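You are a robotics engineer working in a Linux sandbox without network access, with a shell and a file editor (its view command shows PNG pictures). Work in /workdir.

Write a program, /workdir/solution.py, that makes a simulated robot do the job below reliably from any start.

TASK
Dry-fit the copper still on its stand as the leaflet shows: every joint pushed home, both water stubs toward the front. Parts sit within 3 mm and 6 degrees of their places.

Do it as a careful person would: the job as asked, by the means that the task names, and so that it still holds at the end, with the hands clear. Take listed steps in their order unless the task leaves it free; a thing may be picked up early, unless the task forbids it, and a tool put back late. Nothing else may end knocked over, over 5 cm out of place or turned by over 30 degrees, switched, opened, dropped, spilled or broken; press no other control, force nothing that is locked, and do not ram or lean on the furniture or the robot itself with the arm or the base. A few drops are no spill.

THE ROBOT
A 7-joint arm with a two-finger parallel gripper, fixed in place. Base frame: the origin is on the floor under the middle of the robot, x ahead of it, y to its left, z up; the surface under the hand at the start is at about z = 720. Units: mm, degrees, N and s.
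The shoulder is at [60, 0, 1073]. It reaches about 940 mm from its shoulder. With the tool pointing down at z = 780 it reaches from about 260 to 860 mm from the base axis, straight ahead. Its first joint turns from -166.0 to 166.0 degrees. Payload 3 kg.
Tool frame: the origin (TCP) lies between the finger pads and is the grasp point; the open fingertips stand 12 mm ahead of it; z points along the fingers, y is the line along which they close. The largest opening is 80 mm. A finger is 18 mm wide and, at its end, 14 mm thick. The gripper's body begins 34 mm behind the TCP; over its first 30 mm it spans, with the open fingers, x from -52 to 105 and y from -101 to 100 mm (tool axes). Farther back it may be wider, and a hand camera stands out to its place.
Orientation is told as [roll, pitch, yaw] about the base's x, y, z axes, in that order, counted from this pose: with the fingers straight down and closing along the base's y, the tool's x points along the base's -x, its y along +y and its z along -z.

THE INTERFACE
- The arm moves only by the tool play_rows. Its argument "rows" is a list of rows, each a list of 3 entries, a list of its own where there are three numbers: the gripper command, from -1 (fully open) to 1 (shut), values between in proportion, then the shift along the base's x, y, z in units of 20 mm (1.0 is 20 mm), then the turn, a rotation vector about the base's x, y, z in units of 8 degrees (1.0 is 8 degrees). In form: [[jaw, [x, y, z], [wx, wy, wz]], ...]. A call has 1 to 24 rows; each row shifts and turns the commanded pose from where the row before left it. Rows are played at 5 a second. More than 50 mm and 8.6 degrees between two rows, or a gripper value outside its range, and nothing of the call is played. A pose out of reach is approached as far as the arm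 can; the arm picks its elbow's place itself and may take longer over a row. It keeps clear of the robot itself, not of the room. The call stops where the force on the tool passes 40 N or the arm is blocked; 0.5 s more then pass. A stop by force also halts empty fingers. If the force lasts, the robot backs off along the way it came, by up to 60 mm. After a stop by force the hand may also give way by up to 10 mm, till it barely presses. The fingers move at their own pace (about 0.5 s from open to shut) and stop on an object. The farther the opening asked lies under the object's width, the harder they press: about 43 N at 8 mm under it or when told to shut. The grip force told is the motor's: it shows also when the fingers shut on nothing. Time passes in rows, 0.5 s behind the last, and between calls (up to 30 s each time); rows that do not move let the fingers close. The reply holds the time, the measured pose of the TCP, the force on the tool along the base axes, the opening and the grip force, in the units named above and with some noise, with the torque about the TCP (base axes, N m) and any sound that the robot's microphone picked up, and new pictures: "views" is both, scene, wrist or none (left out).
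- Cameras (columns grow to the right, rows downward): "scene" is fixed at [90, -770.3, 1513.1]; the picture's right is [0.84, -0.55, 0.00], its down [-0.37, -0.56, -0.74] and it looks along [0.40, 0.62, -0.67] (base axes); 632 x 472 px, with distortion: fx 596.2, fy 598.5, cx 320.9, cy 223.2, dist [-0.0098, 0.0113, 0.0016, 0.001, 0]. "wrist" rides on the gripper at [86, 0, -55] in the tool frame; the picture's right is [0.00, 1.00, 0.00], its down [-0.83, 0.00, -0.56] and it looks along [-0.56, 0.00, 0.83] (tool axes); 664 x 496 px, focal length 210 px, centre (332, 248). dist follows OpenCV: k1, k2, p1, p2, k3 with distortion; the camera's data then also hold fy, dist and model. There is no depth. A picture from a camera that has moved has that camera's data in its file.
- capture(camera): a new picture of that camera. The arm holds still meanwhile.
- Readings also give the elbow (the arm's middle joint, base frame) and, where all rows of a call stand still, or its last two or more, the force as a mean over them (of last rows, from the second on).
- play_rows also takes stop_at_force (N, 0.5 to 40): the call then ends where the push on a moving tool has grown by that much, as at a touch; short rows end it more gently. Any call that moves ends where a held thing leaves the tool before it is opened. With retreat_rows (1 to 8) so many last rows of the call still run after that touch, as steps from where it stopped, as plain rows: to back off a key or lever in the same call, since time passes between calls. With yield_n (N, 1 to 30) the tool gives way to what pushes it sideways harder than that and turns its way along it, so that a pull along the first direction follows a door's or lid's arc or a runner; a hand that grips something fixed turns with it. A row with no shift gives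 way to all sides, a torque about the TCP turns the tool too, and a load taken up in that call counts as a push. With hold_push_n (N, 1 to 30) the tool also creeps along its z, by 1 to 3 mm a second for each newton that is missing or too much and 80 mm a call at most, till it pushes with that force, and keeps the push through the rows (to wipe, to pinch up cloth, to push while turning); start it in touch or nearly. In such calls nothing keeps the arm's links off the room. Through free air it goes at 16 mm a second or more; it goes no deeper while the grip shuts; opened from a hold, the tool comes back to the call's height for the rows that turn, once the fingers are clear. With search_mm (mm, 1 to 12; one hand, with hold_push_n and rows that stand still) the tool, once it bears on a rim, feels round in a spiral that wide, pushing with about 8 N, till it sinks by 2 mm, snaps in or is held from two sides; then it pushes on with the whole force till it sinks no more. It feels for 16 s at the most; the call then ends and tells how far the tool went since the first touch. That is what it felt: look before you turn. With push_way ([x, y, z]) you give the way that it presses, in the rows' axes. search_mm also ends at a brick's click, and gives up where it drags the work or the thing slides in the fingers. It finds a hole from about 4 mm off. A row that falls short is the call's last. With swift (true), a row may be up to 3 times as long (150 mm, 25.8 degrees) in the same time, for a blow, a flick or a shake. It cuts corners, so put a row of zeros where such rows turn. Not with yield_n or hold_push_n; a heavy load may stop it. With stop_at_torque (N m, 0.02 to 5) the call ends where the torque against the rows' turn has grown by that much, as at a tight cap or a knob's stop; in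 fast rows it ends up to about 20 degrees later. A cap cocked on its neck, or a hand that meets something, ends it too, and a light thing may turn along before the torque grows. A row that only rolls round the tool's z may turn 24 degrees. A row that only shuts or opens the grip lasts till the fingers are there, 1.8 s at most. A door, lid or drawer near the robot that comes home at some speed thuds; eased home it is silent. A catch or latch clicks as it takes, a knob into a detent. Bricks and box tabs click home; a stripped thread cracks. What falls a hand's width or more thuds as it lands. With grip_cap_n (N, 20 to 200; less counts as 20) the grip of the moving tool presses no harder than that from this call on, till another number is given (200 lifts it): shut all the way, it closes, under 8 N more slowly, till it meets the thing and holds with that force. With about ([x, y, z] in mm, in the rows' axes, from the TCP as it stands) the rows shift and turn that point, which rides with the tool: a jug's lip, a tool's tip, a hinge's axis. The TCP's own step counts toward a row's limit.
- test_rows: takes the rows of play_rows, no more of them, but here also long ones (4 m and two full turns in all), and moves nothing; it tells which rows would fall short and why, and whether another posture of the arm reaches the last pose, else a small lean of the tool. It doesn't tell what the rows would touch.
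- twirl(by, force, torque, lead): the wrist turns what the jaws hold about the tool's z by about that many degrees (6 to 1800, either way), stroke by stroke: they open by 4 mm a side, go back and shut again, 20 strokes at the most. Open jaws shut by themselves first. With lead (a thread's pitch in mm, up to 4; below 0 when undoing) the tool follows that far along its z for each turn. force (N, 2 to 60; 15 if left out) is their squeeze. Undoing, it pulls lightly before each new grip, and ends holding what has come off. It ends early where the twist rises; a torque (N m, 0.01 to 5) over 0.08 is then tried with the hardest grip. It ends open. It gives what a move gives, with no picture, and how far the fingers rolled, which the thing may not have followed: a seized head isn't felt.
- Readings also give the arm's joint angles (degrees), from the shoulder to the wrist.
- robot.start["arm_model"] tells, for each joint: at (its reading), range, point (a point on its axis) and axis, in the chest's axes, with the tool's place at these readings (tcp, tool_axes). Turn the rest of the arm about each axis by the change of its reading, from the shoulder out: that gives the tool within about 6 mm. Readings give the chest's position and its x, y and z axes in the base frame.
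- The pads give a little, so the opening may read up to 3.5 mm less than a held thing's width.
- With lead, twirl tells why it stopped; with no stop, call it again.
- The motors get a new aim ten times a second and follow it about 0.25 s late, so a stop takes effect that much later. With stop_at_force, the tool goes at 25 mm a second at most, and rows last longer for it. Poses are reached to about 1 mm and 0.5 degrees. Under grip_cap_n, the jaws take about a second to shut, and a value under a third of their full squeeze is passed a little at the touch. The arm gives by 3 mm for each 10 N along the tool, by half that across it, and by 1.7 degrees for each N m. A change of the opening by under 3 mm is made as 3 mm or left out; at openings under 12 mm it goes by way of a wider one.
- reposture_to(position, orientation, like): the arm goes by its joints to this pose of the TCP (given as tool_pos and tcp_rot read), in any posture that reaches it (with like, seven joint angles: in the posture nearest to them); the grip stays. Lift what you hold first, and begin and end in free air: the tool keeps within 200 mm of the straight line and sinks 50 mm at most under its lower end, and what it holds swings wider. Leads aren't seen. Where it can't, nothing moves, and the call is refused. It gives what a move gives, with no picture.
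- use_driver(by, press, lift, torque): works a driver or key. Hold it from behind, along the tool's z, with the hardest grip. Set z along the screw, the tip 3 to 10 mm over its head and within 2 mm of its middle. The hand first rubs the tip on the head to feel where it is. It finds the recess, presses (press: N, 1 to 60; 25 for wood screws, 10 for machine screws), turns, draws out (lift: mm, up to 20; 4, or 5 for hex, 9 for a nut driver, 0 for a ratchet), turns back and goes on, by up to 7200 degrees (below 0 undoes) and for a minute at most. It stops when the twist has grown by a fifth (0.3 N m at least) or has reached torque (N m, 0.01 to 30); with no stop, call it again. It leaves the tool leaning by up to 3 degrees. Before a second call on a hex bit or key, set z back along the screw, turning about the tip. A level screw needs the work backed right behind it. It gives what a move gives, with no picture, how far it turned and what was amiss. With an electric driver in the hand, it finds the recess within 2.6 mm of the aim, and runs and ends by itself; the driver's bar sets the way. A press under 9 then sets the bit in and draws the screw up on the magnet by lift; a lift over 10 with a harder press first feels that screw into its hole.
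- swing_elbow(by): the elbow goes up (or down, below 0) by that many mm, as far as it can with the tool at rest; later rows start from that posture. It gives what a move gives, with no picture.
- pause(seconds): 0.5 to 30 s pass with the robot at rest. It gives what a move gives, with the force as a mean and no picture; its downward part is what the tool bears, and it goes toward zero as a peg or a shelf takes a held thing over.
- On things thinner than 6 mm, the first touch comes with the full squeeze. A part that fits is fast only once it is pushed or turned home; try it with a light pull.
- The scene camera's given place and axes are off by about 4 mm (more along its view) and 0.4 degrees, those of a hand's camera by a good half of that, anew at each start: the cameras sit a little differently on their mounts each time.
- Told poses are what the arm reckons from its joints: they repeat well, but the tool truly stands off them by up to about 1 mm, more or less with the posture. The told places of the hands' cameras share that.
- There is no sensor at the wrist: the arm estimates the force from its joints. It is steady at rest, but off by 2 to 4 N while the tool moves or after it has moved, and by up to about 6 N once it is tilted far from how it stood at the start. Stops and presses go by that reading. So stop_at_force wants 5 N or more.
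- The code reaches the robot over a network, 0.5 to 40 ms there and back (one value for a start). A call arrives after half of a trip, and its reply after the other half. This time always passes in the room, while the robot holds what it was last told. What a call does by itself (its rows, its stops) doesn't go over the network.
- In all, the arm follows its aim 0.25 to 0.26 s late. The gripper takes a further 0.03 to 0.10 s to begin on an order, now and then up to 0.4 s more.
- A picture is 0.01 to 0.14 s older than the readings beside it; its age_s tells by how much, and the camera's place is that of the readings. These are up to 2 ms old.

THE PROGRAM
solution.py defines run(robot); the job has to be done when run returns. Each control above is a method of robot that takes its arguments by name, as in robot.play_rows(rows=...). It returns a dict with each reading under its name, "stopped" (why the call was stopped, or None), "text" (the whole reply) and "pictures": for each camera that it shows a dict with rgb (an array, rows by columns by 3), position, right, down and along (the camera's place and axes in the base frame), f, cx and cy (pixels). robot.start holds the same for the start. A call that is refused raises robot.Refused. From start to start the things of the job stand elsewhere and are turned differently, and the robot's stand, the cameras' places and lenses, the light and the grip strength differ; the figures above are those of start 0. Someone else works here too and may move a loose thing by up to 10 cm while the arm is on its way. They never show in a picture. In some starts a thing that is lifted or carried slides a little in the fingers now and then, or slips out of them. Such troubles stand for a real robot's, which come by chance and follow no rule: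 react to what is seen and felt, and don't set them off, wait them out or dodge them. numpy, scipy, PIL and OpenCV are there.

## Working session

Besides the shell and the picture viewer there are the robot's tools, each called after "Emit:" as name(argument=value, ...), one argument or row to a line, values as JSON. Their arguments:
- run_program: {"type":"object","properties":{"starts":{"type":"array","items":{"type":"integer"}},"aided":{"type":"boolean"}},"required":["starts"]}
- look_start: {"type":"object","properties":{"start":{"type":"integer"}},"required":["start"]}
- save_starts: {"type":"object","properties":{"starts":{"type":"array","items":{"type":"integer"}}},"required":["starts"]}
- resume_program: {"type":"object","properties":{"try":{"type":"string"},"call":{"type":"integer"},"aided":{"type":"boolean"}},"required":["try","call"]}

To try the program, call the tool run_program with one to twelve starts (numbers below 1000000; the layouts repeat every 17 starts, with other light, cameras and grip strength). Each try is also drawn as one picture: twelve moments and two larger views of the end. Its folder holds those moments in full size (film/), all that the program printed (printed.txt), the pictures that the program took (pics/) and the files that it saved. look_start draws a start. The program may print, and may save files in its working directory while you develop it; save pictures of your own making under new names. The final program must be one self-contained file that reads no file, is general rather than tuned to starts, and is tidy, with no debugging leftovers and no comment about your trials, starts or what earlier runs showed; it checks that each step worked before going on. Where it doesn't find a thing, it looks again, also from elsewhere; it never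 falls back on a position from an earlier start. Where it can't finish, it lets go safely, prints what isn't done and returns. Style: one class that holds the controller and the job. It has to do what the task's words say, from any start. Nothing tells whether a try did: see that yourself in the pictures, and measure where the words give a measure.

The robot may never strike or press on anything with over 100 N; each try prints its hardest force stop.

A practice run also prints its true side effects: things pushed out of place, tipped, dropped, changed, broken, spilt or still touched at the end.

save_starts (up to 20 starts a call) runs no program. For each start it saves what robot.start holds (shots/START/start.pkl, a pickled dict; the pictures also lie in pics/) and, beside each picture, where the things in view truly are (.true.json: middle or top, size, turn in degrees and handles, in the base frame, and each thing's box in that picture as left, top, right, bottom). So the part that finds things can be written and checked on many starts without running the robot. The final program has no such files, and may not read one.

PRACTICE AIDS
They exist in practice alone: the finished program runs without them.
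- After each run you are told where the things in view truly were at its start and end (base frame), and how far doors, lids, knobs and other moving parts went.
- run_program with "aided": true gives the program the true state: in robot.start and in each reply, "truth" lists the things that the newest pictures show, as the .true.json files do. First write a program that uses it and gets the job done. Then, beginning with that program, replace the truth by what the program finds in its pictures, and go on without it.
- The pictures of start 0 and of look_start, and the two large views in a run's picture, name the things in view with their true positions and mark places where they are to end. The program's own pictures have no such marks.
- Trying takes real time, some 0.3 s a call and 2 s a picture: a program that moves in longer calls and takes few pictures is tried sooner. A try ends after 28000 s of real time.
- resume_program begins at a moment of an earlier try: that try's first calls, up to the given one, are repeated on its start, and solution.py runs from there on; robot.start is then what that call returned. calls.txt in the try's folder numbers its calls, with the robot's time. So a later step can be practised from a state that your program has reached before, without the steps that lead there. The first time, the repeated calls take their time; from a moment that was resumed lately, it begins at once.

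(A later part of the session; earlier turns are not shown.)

View /tmp/a.png

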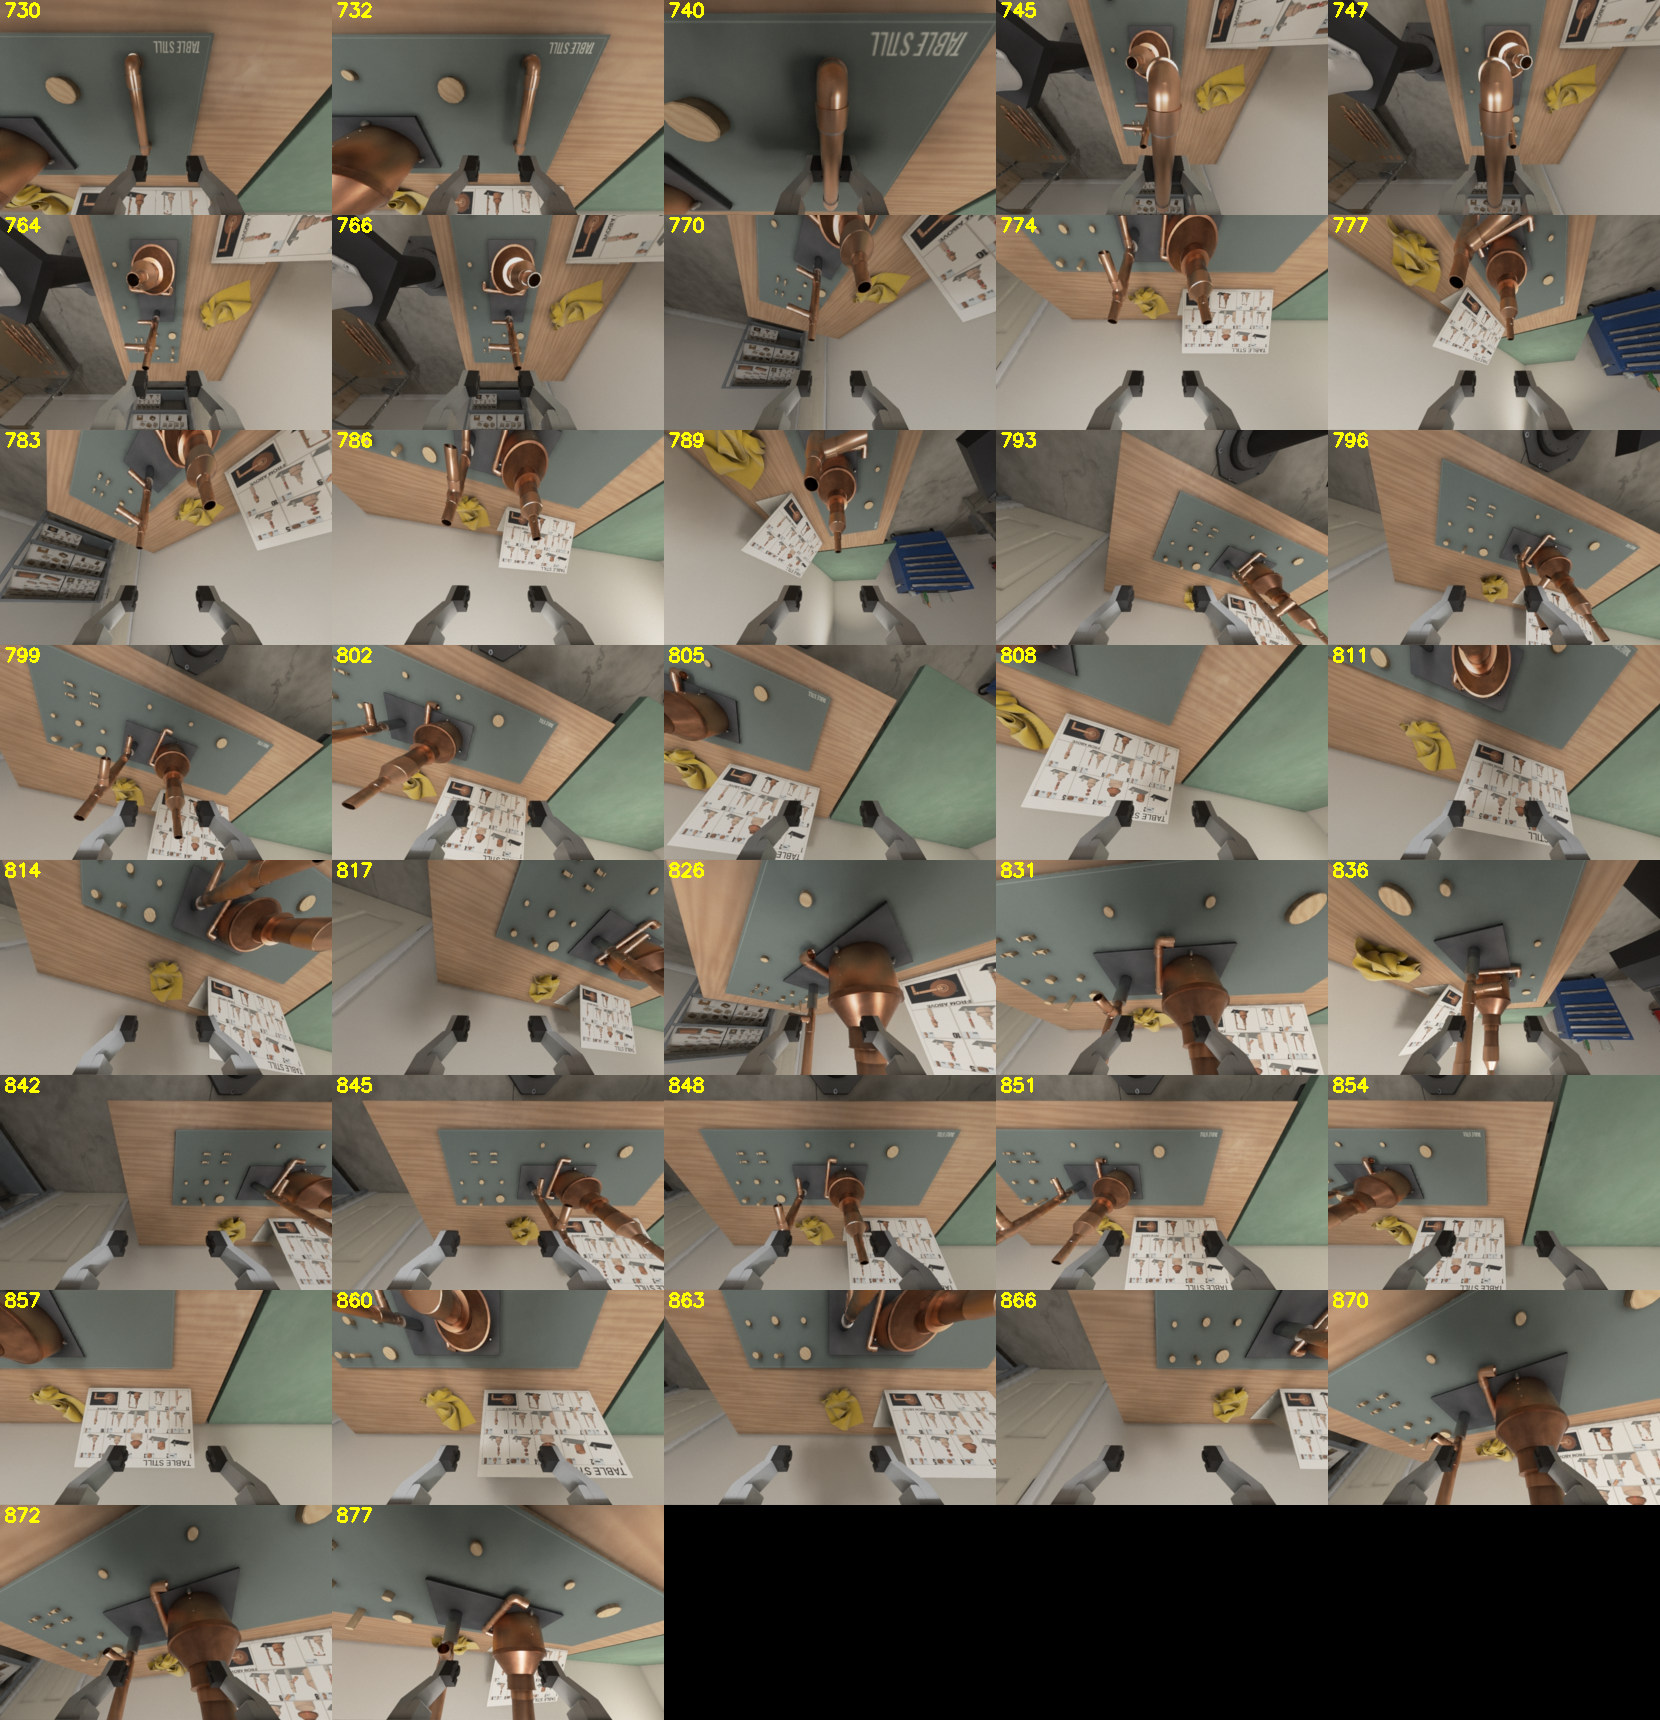

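```bash
cd /workdir; wc -l dev/src/*; cat dev/src/00_head.py; cat dev/src/60_job.py
```

```text
   301 dev/src/00_head.py
   357 dev/src/10_arm.py
   238 dev/src/20_see.py
    76 dev/src/30_kit.py
   244 dev/src/35_parts.py
   189 dev/src/40_plan.py
   391 dev/src/50_handle.py
   302 dev/src/60_job.py
  2098 total
"""Dry-fits the copper table still on its stand, in the order of the leaflet.

The wrist camera is calibrated on the stand, and every part is found and measured by fitting its
outline to the pictures. Grasps and paths are planned against a model of the arm and the table.
Lengths are in mm, angles in degrees; a pose is a 4 x 4 matrix in the robot's base frame.
"""
from collections import Counter
from functools import cache
from itertools import product
from types import SimpleNamespace as Record
from warnings import catch_warnings, simplefilter

import cv2
import numpy as np
from numpy.linalg import inv, norm
from scipy.spatial import cKDTree
from scipy.spatial.transform import Rotation

X, Y, Z = np.eye(3)


def shift(vector):
    """The pose that only shifts."""
    pose = np.eye(4)
    pose[:3, 3] = vector
    return pose


def turn(axis, degrees=1.0, about=(0, 0, 0)):
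    """The pose that turns by axis * degrees about a point."""
    pose = np.eye(4)
    pose[:3, :3] = Rotation.from_rotvec(np.asarray(axis, float) * degrees, degrees=True).as_matrix()
    pose[:3, 3] = about - pose[:3, :3] @ about
    return pose


def apply(pose, points):
    return np.asarray(points, float) @ pose[:3, :3].T + pose[:3, 3]


def difference(a, b):
    """The shift and the rotation vector that lead from pose a to pose b."""
    return b[:3, 3] - a[:3, 3], Rotation.from_matrix(b[:3, :3] @ a[:3, :3].T).as_rotvec(degrees=True)


def moved(pose, step, spin):
    """The pose shifted by step and turned about its own origin by the rotation vector spin."""
    return shift(step) @ turn(spin, about=pose[:3, 3]) @ pose


def between(a, b, share):
    step, spin = difference(a, b)
    return moved(a, step * share, spin * share)


def angle(a, b):
    return np.degrees(np.arctan2(norm(np.cross(a, b)), np.dot(a, b)))


def aligning(a, b, about):
    """The least turn about a point that takes direction a to direction b."""
    axis = np.cross(a, b)
    return turn(axis / (norm(axis) + 1e-12), angle(a, b), about)


def bearing(vector):
    return np.degrees(np.arctan2(vector[1], vector[0]))


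def wrap(degrees):
    return (degrees + 180) % 360 - 180


def spun_like(pose, model):
    """The pose turned about its own z axis as far as the model is."""
    return pose @ turn(Z, bearing((inv(pose) @ model)[:3, 0]))


def lathe(profile, bores=(0, 0), smooth=(), frame=np.eye(4)):
    """A turned shell: its (radius, height) corners, its end bores and the corners that show no edge."""
    return Record(profile=np.array(profile, float), bores=bores, smooth=smooth, frame=frame)


def tube(radius, length, bore):
    return lathe([(radius, 0), (radius, length)], (bore, bore))


def skin(lathes, grow=0.0, spacing=5):
    """Points spread over turned shells, `grow` mm outside their surface."""
    points = []
    for shell in lathes:
        profile = shell.profile + (grow, 0)
        profile[[0, -1], 1] += -grow, grow
        for a, b in zip(profile, profile[1:]):
            for radius, height in np.linspace(a, b, int(norm(b - a) / spacing) + 2):
                around = np.linspace(0, 2 * np.pi, 4 * int(1.6 * radius / spacing + 2), endpoint=False)
                ring = np.c_[radius * np.cos(around), radius * np.sin(around), 0 * around + height]
                points.append(apply(shell.frame, ring))
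    return np.vstack(points)


def shape(*lathes, boxes=()):
    """A body made of turned shells and boxes."""
    return Record(lathes=lathes, boxes=np.array(boxes, float).reshape(-1, 2, 3), points=skin(lathes))


# The parts, each with its origin in the middle of its foot.
ALONG_X = turn(Y, 90)
BRANCH = shift((0, 0, 29)) @ ALONG_X
SHAPES = {
    "boiler": shape(lathe([(59.8, 0), (59.8, 85.4)], (0, 58.65))),
    "cone": shape(lathe([(61.2, 0), (61.2, 9.3), (57, 9.3), (30.2, 45.9), (26.2, 46), (26.2, 58.5)],
                        (60, 24.75), smooth=(4,))),
    "collar": shape(tube(28.6, 26.6, 27.35)),
    "cap": shape(lathe([(26, 0), (26, 11), (30, 11.1), (30, 12.3), (22.5, 12.3), (22.5, 27.3)],
                       (24.8, 21.3), smooth=(1, 2, 4))),
    "column": shape(tube(20.5, 80.3, 19.2)),
    "reducer": shape(lathe([(22.15, 0), (22.15, 31.4), (10.7, 49), (9.05, 50.7), (9.05, 68)],
                           (20.8, 7.75), smooth=(2,))),
    "stub": shape(tube(7.9, 46, 6.9)),
    "pipe": shape(tube(7.85, 273.9, 6.9)),
    "jacket": shape(tube(11, 120, 10.15)),
    "tee": shape(lathe([(12.35, 0), (12.35, 40), (8.95, 44), (8.95, 57.7)], (11.15, 7.95), smooth=(1, 2)),
                 lathe([(8.95, 11), (8.95, 26.7)], (0, 7.9), smooth=(0,), frame=BRANCH)),
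    "swan neck": shape(
        lathe([(9, -66), (9, -50), (7.8, -49.9), (7.8, 49.9), (9, 50), (9, 66)], smooth=(0, 2, 3, 5),
              frame=shift((0, 0, 27.1)) @ ALONG_X),
        *[lathe([(9.1, 0), (9.1, 16)], (7.9, 0), smooth=(1,), frame=shift((x, 0, 0))) for x in (-75, 75)],
        *[lathe([(8, -8), (8, 8)], smooth=(0, 1), frame=shift((73 * side, 0, 24.5)) @ turn(Y, -45 * side))
          for side in (-1, 1)]),
}

RIVETS = np.array([(60.2, 0, height) for height in (18, 35, 52, 69)])
PIPE_TOP = shape(lathe([(7.85, 220), (7.85, 273.9)], (0, 6.9), smooth=(0,)))

KIT = ("boiler", "cone", "collar", "cap", "column", "reducer", "stub", "pipe", "tee", "stub", "jacket", "tee", "stub",
       "swan neck")
SEARCH_ORDER = ("boiler", "cone", "swan neck", "cap", "reducer", "collar", "column", "pipe", "jacket", "stub", "tee")
FOUND, SURE = 1.15, 1.55  # scores of a part in the overview
CLOSE_BLURS = (5, 3, 1.6, 0.9, 0.6)  # pixels, from the first round of a fit to the last
GONE, SEEN, CLEAR = 0.25, 0.36, 0.55  # shares of an outline that the pictures confirm

# How each part can rest, and the steps in which it is tried turned about the vertical.
UPRIGHT, LYING, UPSIDE_DOWN = np.eye(4), turn(X, 90), turn(X, 180)
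RESTS = {
    "boiler": [(UPRIGHT, [0]), (turn(X, 9), range(0, 360, 45)), (LYING, range(0, 360, 20))],
    "cone": [(UPRIGHT, [0]), (turn(X, 9), range(0, 360, 45)), (turn(X, 125.4), range(0, 360, 20))],
    "collar": [(UPRIGHT, [0]), (LYING, range(0, 180, 15))],
    "cap": [(UPRIGHT, [0]), (UPSIDE_DOWN, [0]), (turn(X, 70), range(0, 360, 20)), (turn(X, 116.6), range(0, 360, 20))],
    "column": [(UPRIGHT, [0]), (LYING, range(0, 180, 10))],
    "reducer": [(UPRIGHT, [0]), (LYING, range(0, 360, 15)), (turn(X, 109.7), range(0, 360, 15))],
    "stub": [(UPRIGHT, [0]), (LYING, range(0, 180, 15))],
    "pipe": [(UPRIGHT, [0]), (LYING, range(0, 180, 3))],
    "jacket": [(UPRIGHT, [0]), (LYING, range(0, 180, 6))],
    "tee": [(UPRIGHT, range(0, 360, 20)), (UPSIDE_DOWN, range(0, 360, 20))] + [
        (LYING @ turn(Z, roll), range(0, 360, 15)) for roll in (-10, 35, 70, 110, 145, 190)],
    "swan neck": [(UPRIGHT, range(0, 180, 5)), (turn(Y, 4.6), range(0, 360, 5)), (turn(X, 100), range(0, 360, 5))],
}
ON_ITS_SIDE = {"boiler": [], "cone": [turn(X, 125.4)], "cap": [turn(X, 70), turn(X, 116.6)],
               "tee": [LYING @ turn(Z, -8), LYING @ turn(Z, 188)], "swan neck": [turn(X, 100)]}
KEYED = ("tee", "swan neck")
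REVERSIBLE = ("collar", "column", "stub", "pipe", "jacket")

# Where each part can be gripped, the best place first: the place on the part and the width there.
HOLDS = {
    "boiler": [(shift((0, 59.2, 73)), 1.2)],
    "cone": [(shift(60 * Z), 52.4)],
    "collar": [(shift(19 * Z), 57.2)],
    "cap": [(shift(26 * Z), 45)],
    "column": [(shift(66 * Z), 41), (shift(55 * Z), 41)],
    "reducer": [(shift(64 * Z), 18.1), (shift(22 * Z), 44.3)],
    "stub": [(shift(height * Z), 15.8) for height in (38, 31, 23, 25, 21)],
    "pipe": [(shift(height * Z), 15.7) for height in (260, 130, 160)],
    "jacket": [(shift(height * Z), 22) for height in (95, 75, 110, 60)],
    "tee": [(shift(height * Z), 24.6 if height < 40 else 17.9) for height in (33, 9, 5, 56, 53)],
    "swan neck": [(shift((x, 0, 27.1)), 15.6) for x in (0, -25, 25)],
}
MAKESHIFT_HOLDS = {  # good enough to move a part out of a tight spot
    "cone": [(shift((0, 60.6, -3)), 1.2)],
    "collar": [(shift((0, 28, 19)), 1.2), (shift(13.3 * Z) @ LYING, 26.6)],
    "cap": [(shift(11.7 * Z), 60)],
    "column": [(shift(40 * Z), 41), (shift(76 * Z), 41)],
    "pipe": [(shift(height * Z), 15.7) for height in (195, 230)],
    "swan neck": [(shift((57, 0, 27.1)), 18), (shift((75, 0, 6)) @ turn(Z, 90), 18.2)],
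}


def template(body, count=120):
    """Points just inside a body and points in the air round it."""
    inside, outside = skin(body.lathes, -2, 3), skin(body.lathes, 7, 4)
    outside = outside[cKDTree(body.points).query(outside)[0] > 6]
    return [np.random.default_rng(0).permutation(points)[:count] for points in (inside, outside)]


TEMPLATES = {kind: template(body) for kind, body in SHAPES.items()}
SHOULDERS = {"tee": (lathe([(12.35, 42), (8.95, 47)]),)}  # slopes that would squeeze a part out of the fingers
PART_CLOUDS = {kind: cKDTree(skin(body.lathes + SHOULDERS.get(kind, ()), spacing=3)) for kind, body in SHAPES.items()}
TILTS = (0, 15, 30, 45, 52, 58, 65, 72, 80, 90, 100, 108, 112, 122, 128, 135, 150, 165, 180)
ROLLS = {"swan neck": (0, -25, 25, -90, 90, -100, 100)}
SHORTS = {"swan neck": (0, 4, 8, 10)}  # how far the TCP may stay back from the place of a hold
HOVER, SHOVE, LIFTS = 50, 90, {"pipe": 70, "jacket": 55}

# The kit's frame lies on the board under the middle of the stand; x runs from the boiler to the
# condenser and y to the back.
BOILER_AT, SOCKET_AT = np.array([-55.0, 0, 0]), np.array([95.0, 0, 0])
BOARD, PLATE = ((-420, -185, -12), (420, 115, 0)), ((-140, -75, 0), (140, 75, 10))
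TABLE_LEVEL, WALL_AT, FRONT_ROW = -12, 430, 140
SOCKET = shape(lathe([(14, 10), (14, 80.4)], (0, 9.05), frame=shift(SOCKET_AT)))
STAND = shape(*SOCKET.lathes, boxes=[PLATE, BOARD])
PINS = shape(*[lathe([(5, 10), (5, 14), (2, 21.5)], smooth=(0, 1),
                     frame=shift(BOILER_AT) @ turn(Z, way) @ shift(65.4 * X)) for way in (30, 150, 270)])
PEGS = [skin([lathe([(radius, 0), (radius, height), (0.1, height + 0.1)], frame=shift((x, y, 0)))])
        for x, y, radius, height in ((215, 70, 19, 14), (-215, -120, 20, 12), (290, -10, 10, 16), (370, -5, 6.5, 12),
                                     (210, -10, 7, 14), (295, 75, 6.5, 50), (370, 75, 9.5, 30), (-75, -140, 7, 8),
                                     (75, -140, 7, 8))]
CRADLES, CRADLE_LEVEL = np.array([(240, -100, 0), (310, -100, 0)], float), 8
CHOCKS = np.array([at + (x, side * y, z) for at in CRADLES for x, side, y, z in
                   product((-11.5, -8.5, 8.5, 11.5), (-1, 1), (11, 14, 17), (2, 5, 8, 11, 14))])
FITTINGS = np.vstack([SOCKET.points, PINS.points, *PEGS, CHOCKS])
SPACE_CORNER, SPACE_CELLS, CELL = np.array([-612, -300, TABLE_LEVEL]), (408, 240, 50), 3

# The leaflet's steps: the part, the earlier steps whose parts it goes onto (none: the stand), its place
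# on the first of them, and how far before its seat it has to get past a rim.
TO_FRONT = turn(Z, -90)
BOILER, RISER, PIPE, LOWER_TEE, LOWER_STUB, JACKET, UPPER_TEE, UPPER_STUB, SWAN_NECK = 0, *range(6, 14)
THREADED, WATER_STUBS = (LOWER_TEE, JACKET, UPPER_TEE), (LOWER_STUB, UPPER_STUB)
FACING = {BOILER: 3.5, LOWER_TEE: 12, UPPER_TEE: 12, LOWER_STUB: 3.5, UPPER_STUB: 3.5}  # degrees off the front
STEPS = [Record(name=name, kind=kind, bases=bases, place=place, gates=gates) for name, kind, bases, place, gates in (
    ("boiler", "boiler", (), shift(BOILER_AT + 10 * Z) @ TO_FRONT, (12,)),
    ("vapour cone", "cone", (0,), shift(77 * Z), (8.4,)),
    ("collar", "collar", (1,), shift(46 * Z), (12.5,)),
    ("cap", "cap", (2,), shift(15.2 * Z), (11.4,)),
    ("column tube", "column", (3,), shift(12 * Z), (15.3,)),
    ("reducer", "reducer", (4,), shift(52.7 * Z), (27.6,)),
    ("riser stub", "stub", (5,), shift(55.7 * Z), (12.3,)),
    ("condenser pipe", "pipe", (), shift(SOCKET_AT + 40.3 * Z), (40.1,)),
    ("lower tee", "tee", (PIPE,), shift(97.8 * Z) @ TO_FRONT @ UPSIDE_DOWN, (233.8,)),
    ("lower water stub", "stub", (LOWER_TEE,), BRANCH @ shift(15 * Z), (11.7,)),
    ("water jacket", "jacket", (PIPE, LOWER_TEE), shift(78.8 * Z), (195.1, 19)),
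    ("upper tee", "tee", (PIPE, JACKET), shift(179.8 * Z) @ TO_FRONT, (94.1, 19)),
    ("upper water stub", "stub", (UPPER_TEE,), BRANCH @ shift(15 * Z), (11.7,)),
    ("swan neck", "swan neck", (RISER, PIPE), shift((75, 0, 33)), (13,)))]
SURVEY, CHECK, ATTEMPTS = -1, len(STEPS), 14
SWAN_ENDS = np.array([-75 * X, 75 * X])
HOPS = sorted(((i + j / 2, j * 0.866) for i, j in product(range(-4, 5), repeat=2) if abs(i + j) < 5), key=norm)

# The arm: modified Denavit-Hartenberg rows (a, d, alpha, sign and offset of the reading).
LINKS = ((0, 0, 0, 1, 0), (0, 0, -90, 1, 0), (0, 316, 90, 1, 0), (82.5, 0, 90, -1, 0),
         (-82.5, 384, -90, 1, 0), (0, 0, 90, -1, 180), (88, 0, 90, 1, 0))
FLANGE = shift((0, 0, 207)) @ turn(Z, 180)
JOINT_RANGE = np.array([(-145, 145), (-85, 85), (-145, 145), (38, 166), (-145, 145), (-20, 140), (-191, 101)], float)
EASY_POSTURE = np.array([0, 0, 0, 115, 0, 65, -45.0])
FOLDED = 213  # the elbow's reading less the shoulder's, with the hand drawn in to the robot's foot
ARM_BALLS = np.array([  # link, centre and radius
    (2, 0, 0, -150, 62), (2, 0, 0, -80, 62), (2, 82, 60, 0, 60), (3, 0, 0, 0, 60), (3, 0, 0, 60, 60),
    (3, -82, 70, 0, 62), (4, 0, 0, -250, 62), (4, 0, 20, -200, 60), (4, 0, 70, -150, 42), (4, 0, 85, -100, 38),
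    (4, 0, 90, -50, 40), (4, 0, 80, 0, 54), (4, 0, 35, 0, 56), (5, 0, 0, 8, 56), (5, 45, 5, 0, 52),
    (5, 88, 38, 0, 48), (5, 88, 5, 0, 48), (5, 88, -25, 0, 48)], float)
FOOT_AND_MAST = skin([  # from the shoulder
    lathe([(105, -340), (100, -200), (75, -150), (75, -40)]),
    lathe([(25, -340), (25, 440), (60, 460), (60, 530)], frame=shift((-215, 165, 0)))], spacing=14)
HAND_BOXES = np.array([
    ((-21, -102, -104), (21, 102, -35)), ((-53, -19, -88), (-20, 19, -46)), ((-32, -32, -112), (32, 32, -70)),
    ((-30, -92, -150), (30, 104, -104)), ((-44, -22, -165), (44, 22, -110)), ((-36, -36, -165), (36, 36, -110)),
    ((20, -9, -104), (55, 9, -78)), ((55, -9, -92), (80, 9, -66)), ((74, -14, -87), (108, 14, -52))], float)
FINGER_BOXES = np.array([
    ((-9, 0, -9), (9, 14, 12)), ((-10, 6, -20), (10, 22, -9)), ((-11, 9, -36), (11, 27, -20))], float)
BOX_CORNERS = np.array(list(product((False, True), repeat=3)))
FINGERS_DOWN = turn(Y, 180)
CAMERA_MOUNT = shift((85.5, 0, -55)) @ turn(Y, -34.23) @ turn(Z, 90)
SIGHT_LINE = turn(Y, -57)
SLIDING, SWINGING = (6, 0.2, 6, 0.05, 0.05, 0.05), (6, 0.3, 6, 0.5, 4, 0.5)  # how a part may move between the pads


class Setback(Exception):
    """A step did not work out."""


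class StillBuilder:
    """The controller and the job."""

    def __init__(self, robot):
        self.robot = robot
        self.reading = robot.start
        self.aim = self.tool
        self.opening = 80.0
< truncated lines 297-327 >
...losely(views)
        for part in self.parts:  #D
            self.say("found", part.kind, part.score, part=(part.kind, part.pose))  #D
        self.done.add(SURVEY)
        for part in self.parts:
            part.doubted = part.score < SURE
        if self.missing() or any(part.doubted for part in self.parts):
            self.take_stock(views)

    def calibrate_closely(self, views):
        """Fits the camera's place on the hand and the socket's place from four sides."""
        top, back = apply(self.kit, SOCKET_AT + 75 * Z), bearing(self.kit[:3, 1])
        close = [self.look_from(self.viewpoints(top, 130, back + way, slant, (off, 30)))
                 for way, slant, off in ((80, 35, 35), (0, 60, 25), (0, 10, 45), (-80, 35, 35))]
        kit, quality = self.fit(SOCKET, self.kit, views + close, (5, 5, 5, 0.02, 0.02, 0.02),
                                self.kit @ shift(SOCKET_AT), (8, *CLOSE_BLURS), self.scenery()[1:], calibrate=True)
        self.say("calibrated", quality, *difference(self.kit, kit), *difference(CAMERA_MOUNT, self.mount), apply(kit, SOCKET_AT))  #D
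        if quality < SEEN:
            raise Setback("the stand's socket was not found")
        self.clutter = apply(kit @ inv(self.kit), self.clutter)
        self.move_kit(kit)

    def move_kit(self, kit):
        """Takes over a new pose of the kit, and of the parts with it."""
        for part in self.parts:
            part.pose = kit @ inv(self.kit) @ part.pose
        self.kit = kit

    def missing(self):
        return list((Counter(KIT) - Counter(part.kind for part in self.parts)).elements())

    def look_round(self, point, distance, slant):
        """Pictures of a place from three sides."""
        back = bearing(self.kit[:3, 1]) + 15 * (sum(self.tries.values()) % 3 - 1)
        return [self.look_from(self.viewpoints(point, distance, back + way, slant)) for way in (-60, 0, 60)]

    def take_stock(self, views=None):
        """Looks over the table, forgets what is no longer in its place and searches for it."""
        views = views or self.overview(swing=20 * (sum(self.tries.values()) % 3 - 1))
        kit, quality = self.fit(STAND, self.kit, views, (10, 10, 0.1, 0.02, 0.02, 2), None, CLOSE_BLURS,
                                self.scenery()[1:])
        self.say("kit again", quality, *difference(self.kit, kit))  #D
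        if quality > SEEN and norm(kit[:2, 3] - self.kit[:2, 3]) > 3:
            self.move_kit(kit)
        gone = [part for part in self.parts if not part.placed and (part.doubted or self.is_gone(part, views, 520))]
        for index, part in sorted(self.fitted.items(), reverse=True):
            if any(index in STEPS[other].bases for other in self.fitted):
                continue
            if part.doubted or self.is_gone(part, views, 520):
                gone.append(self.fitted.pop(index))
                self.done -= {index, CHECK}
        self.parts = [part for part in self.parts if not any(part is other for other in gone)]
        known, wanted = len(self.parts), self.missing()
        guesses = self.find_parts(views, wanted)
        self.say("stock: gone", [part.kind for part in gone], "found", [(part.kind, round(float(part.score), 2)) for part in guesses])  #D
        unsure = [part for part in guesses if part.score < SURE]
        if unsure or self.missing():
            for part in (unsure + [part for part in gone if part.kind in self.missing()])[:3]:
                views = views + self.look_round(np.r_[self.surface(part).mean(0)[:2], self.kit[2, 3]], 250, 25)
            self.parts = self.parts[:known]
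            self.find_parts(views, wanted, self.upset)
        for part in self.parts[known:]:
            part.renewed = any(norm(part.pose[:3, 3] - other.pose[:3, 3]) < 10 for other in gone)
            self.say("found", part.kind, part.score, part.pose[:3, 3], part.pose[:3, 2], part=(part.kind, part.pose))  #D
        self.say("missing", self.missing())  #D

    # ---------------------------------------------------------------- the job

    def seat(self, index):
        """Where a step's part belongs, by the parts that carry it as they really stand."""
        step = STEPS[index]
        bases = [self.fitted[base] for base in step.bases]
        base = bases[0].pose if bases else self.kit
        if index in THREADED:
            base = aligning(Z, base[:3, 2], base[:3, 3]) @ shift(base[:3, 3] - self.kit[:3, 3]) @ self.kit
        pose = base @ step.place
        if index == SWAN_NECK:
            riser = self.top(bases[0])
            heading = turn(Z, bearing(apply(self.kit, SOCKET_AT) - riser))
            pose = shift(riser - step.gates[0] * Z) @ heading @ shift(SWAN_ENDS[1])
        elif len(bases) > 1:
            pose = shift(pose[:3, 2] * (self.top(bases[1])[2] - step.gates[1] - pose[2, 3])) @ pose
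        out = pose[:3, 2] * (1 if pose[2, 2] > -0.5 else -1)
        return Record(index=index, kind=step.kind, bases=bases, pose=pose, out=out, gates=step.gates,
                      keyed=step.kind == "tee")

    @staticmethod
    def mouth(seat):
        """Points round the rims that a part meets first on the way to its seat."""
        points = apply(seat.pose, SHAPES[seat.kind].points)
        along = points @ seat.out
        return points[along < along.min() + 0.5] + seat.gates[0] * seat.out

    def choose(self, seat):
        """The loose part that rests most nearly as it has to sit."""
        def misfit(part):
            rise = abs(part.pose[2, 2]) if part.kind in REVERSIBLE else part.pose[2, 2]
            return abs(rise - seat.pose[2, 2]) + norm(part.pose[:3, 3] - seat.pose[:3, 3]) / 5000

        loose = [part for part in self.parts if part.kind == seat.kind and not part.placed]
        if not loose:
            raise Setback(f"no {seat.kind} was found")
        return min(loose, key=misfit)

    @staticmethod
    def rests(seat):
        """The ways to set a seat's part down from which it can be brought to the seat, the best first."""
        rise, lying = seat.pose[2, 2], ON_ITS_SIDE.get(seat.kind, [LYING])
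        return lying if seat.kind == "pipe" or abs(rise) < 0.5 else [UPRIGHT if rise > 0 else UPSIDE_DOWN, *lying]

    def bring(self, index):
        """Picks a step's part up and fits it; where no one grip does both, it is put down on the way."""
        seat = self.seat(index)
        part = self.choose(seat)
        plan = self.plan(part, [seat])
        if plan and seat.keyed and plan.spin and abs(part.pose[2, 2]) > 0.9:
            self.twist(part, -wrap(plan.spin))
            plan = self.plan(part, [seat])
        if plan:
            self.say("plan", STEPS[index].name, plan.cost, plan.hold.pose[:3, 3], plan.hold.pose[:3, 2], plan.spin)  #D
            self.pick(part, plan)
            self.place(index, plan)
            return
        for rest in [*self.rests(seat), (inv(self.kit) @ part.pose)]:
            if plan := self.plan(part, self.free_seats(part, rest)[:12:5], makeshift=True):
                self.say("staging", STEPS[index].name, plan.cost, plan.hold.pose[:3, 3], plan.hold.pose[:3, 2], angle(rest[:3, 2], Z))  #D
                self.pick(part, plan)
                self.set_down([rest])
                return
        self.shove(part)
        self.take_stock()

    def inspect(self, index, part, views):
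        """Fits a part at its seat, or caught on the rim before it; tells how well it is seen there."""
        seat = self.seat(index)
        home = spun_like(seat.pose, part.pose)
        rim = 0 if index == LOWER_TEE else seat.gates[-1]
        pose, quality = self.best_turned(part.kind, part.pose, views, self.scenery(part),
                                         lambda start: self.fit_placed(part, start, views))
        starts = [(home, False, 0.02), (shift(rim * seat.out) @ home, False, 0.05),
                  (shift(rim / 2 * seat.out) @ home, True, 0.07)]
        if quality < SEEN and seat.keyed:
            starts += [(start @ turn(Z, spin), False, 0.05) for start, *_ in starts[:2] for spin in range(30, 360, 30)]
        fits = [(pose, quality)]
        for start, askew, handicap in starts:
            pose, quality = self.fit_placed(part, start, views, askew)
            fits.append((pose, quality - handicap))
        pose, quality = max(fits, key=lambda fit: fit[1])
        self.say("inspect", STEPS[index].name, tuple(fit[1] for fit in fits[:4]), *difference(seat.pose, pose), part=(part.kind, pose))  #D
        if quality > SEEN:
            part.pose = pose
        return quality

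    def is_home(self, index):
        """Whether a part, as last measured, is on its seat and points the right way."""
        part, seat = self.fitted[index], self.seat(index)
        ends = SWAN_ENDS if index == SWAN_NECK else np.zeros((1, 3))
        along = (apply(part.pose, ends) - seat.pose[:3, 3]) @ seat.out
        askew = abs(wrap(bearing(part.pose[:3, 2 if index in WATER_STUBS else 0]) - bearing(-self.kit[:3, 1])))
        return along.max() < 2.4 and norm(part.pose[:3, 3] - seat.pose[:3, 3]) < 5 and askew <= FACING.get(index, 180)

    def verify(self, index, views):
        """Measures a part that has been fitted; the step is done if it is home or will not get any nearer."""
        part = self.fitted[index]
        for base in self.seat(index).bases if index in THREADED + WATER_STUBS else ():
            self.measure(base, views)
        if self.inspect(index, part, views) < SEEN or index == BOILER:
            views = self.look_round(self.surface(part).mean(0), 170, 55)
            part.doubted = self.inspect(index, part, views) < SEEN
        if part.doubted:
            raise Setback(f"the {part.kind} is not on its seat")
        if index == BOILER:
            self.find_seam(part, views)
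        part.home = self.is_home(index)
        part.misses += not part.home
        if part.home or part.misses > (7 if index == BOILER else 3):
            self.done.add(index)
            self.tried = []
        if not part.home: self.say("NOT HOME", STEPS[index].name)  #D

    def do_step(self, index):
        if index in self.fitted and index not in (BOILER, *THREADED, *WATER_STUBS):
            self.fitted.pop(index).placed = False
        if index in self.fitted:
            self.reseat(index)
        else:
            self.bring(index)
        if index in self.fitted:
            self.verify(index, self.look_across(self.surface(self.fitted[index])))

    def check_still(self):
        """Looks the whole still over, and reopens the steps of water stubs that have shifted."""
        back = bearing(self.kit[:3, 1])
        views = [self.look_from(self.viewpoints(apply(self.kit, (95, -25, height)), 160, back + way, 55))
                 for way, height in ((60, 120), (60, 250), (-10, 250), (-10, 120))]
        if any(self.is_gone(part, views) for part in self.parts):
            raise Setback("a part has left its seat")
        self.done.add(CHECK)
        for index in WATER_STUBS:
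            self.done.remove(index)
            self.verify(index, views)
            if index not in self.done:
                self.done.discard(CHECK)

    def recover(self, index):
        """Frees the hand after a setback and finds out how things stand."""
        part, bumped = self.held, self.reading["stopped"]
        self.upset |= bool(part or bumped)
        if part and self.is_holding() and not part.placed:
            self.set_down(self.rests(self.seat(index)))
        else:
            if part:
                self.held, part.pose, part.doubted = None, self.tool @ part.in_hand, True
                if not part.placed:
                    part.pose = shift((self.kit[2, 3] - self.surface(part)[:, 2].min()) * Z) @ part.pose
            self.set_fingers(self.reading["width"] + 20)
            cloud = self.obstacles(without=[other for other in self.parts if other is part])
            for retreat in (shift(-HOVER * self.aim[:3, 2]), shift(HOVER * Z)):
                if self.is_free([retreat @ self.aim], 10, cloud):
                    self.glide(retreat @ self.aim, pace=12)
        for part in self.parts:
            if part.doubted and 0 <= index < CHECK and part.kind == STEPS[index].kind:
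                self.look_on_seat(index, part)
        if index == CHECK or bumped or self.missing() or any(part.doubted for part in self.parts):
            self.take_stock()

    def look_on_seat(self, index, part):
        """Finds out whether a part that was lost over its seat has come to rest there."""
        seat = self.seat(index)
        if part is self.fitted.get(index) or (not part.placed and index not in self.fitted and norm(
                np.cross(part.pose[:3, 3] - seat.pose[:3, 3], seat.out)) < 15):
            part.pose = spun_like(seat.pose, part.pose)
            views = self.look_round(self.surface(part).mean(0), 170, 55)
            if self.inspect(index, part, views) > SEEN + 0.1:
                self.fitted[index], part.placed, part.doubted = part, True, False
                self.verify(index, views)

    def next_step(self):
        return min(set(range(SURVEY, CHECK + 1)) - self.done, default=None)

    def build(self):
        """Does the steps in their order, each until it is seen to be done."""
        trouble = None
        while (index := self.next_step()) is not None and self.tries[index] < ATTEMPTS:
            self.tries[index] += 1
            try:
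                if trouble and index != SURVEY:
                    self.recover(index)
                elif index == SURVEY:
                    self.survey()
                elif index == CHECK:
                    self.check_still()
                else:
                    self.do_step(index)
                trouble = None
                self.checkpoint()  #D
            except (Setback, ValueError, self.robot.Refused) as error:
                self.say("SETBACK", type(error).__name__ * (type(error) is not Setback), error)  #D
                trouble = error
        self.leave(index)
        undone = [step.name for i, step in enumerate(STEPS) if i not in self.done or not self.fitted[i].home]
        if undone:
            print("Not done:", ", ".join(undone), f"({trouble})" if trouble else "")
        else:
            print("The still is dry-fitted.")

    def leave(self, index):
        """Puts down what the hand may still hold, and takes the hand away from the still."""
        try:
            if self.held and self.is_holding() and not self.held.placed:
                self.set_down(self.rests(self.seat(index)))
            elif self.held:
                self.let_go()
            if self.parts:
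                self.look_from(self.viewpoints(apply(self.kit, (300, -90, 0)), 450, bearing(self.kit[:3, 1]), 12))
        except (Setback, self.robot.Refused) as error:
            print("The hand could not be cleared:", error)

    def say(self, *words, **more):  #D
        pass  #D

    def checkpoint(self):  #D
        pass  #D


def run(robot):
    StillBuilder(robot).build()
```

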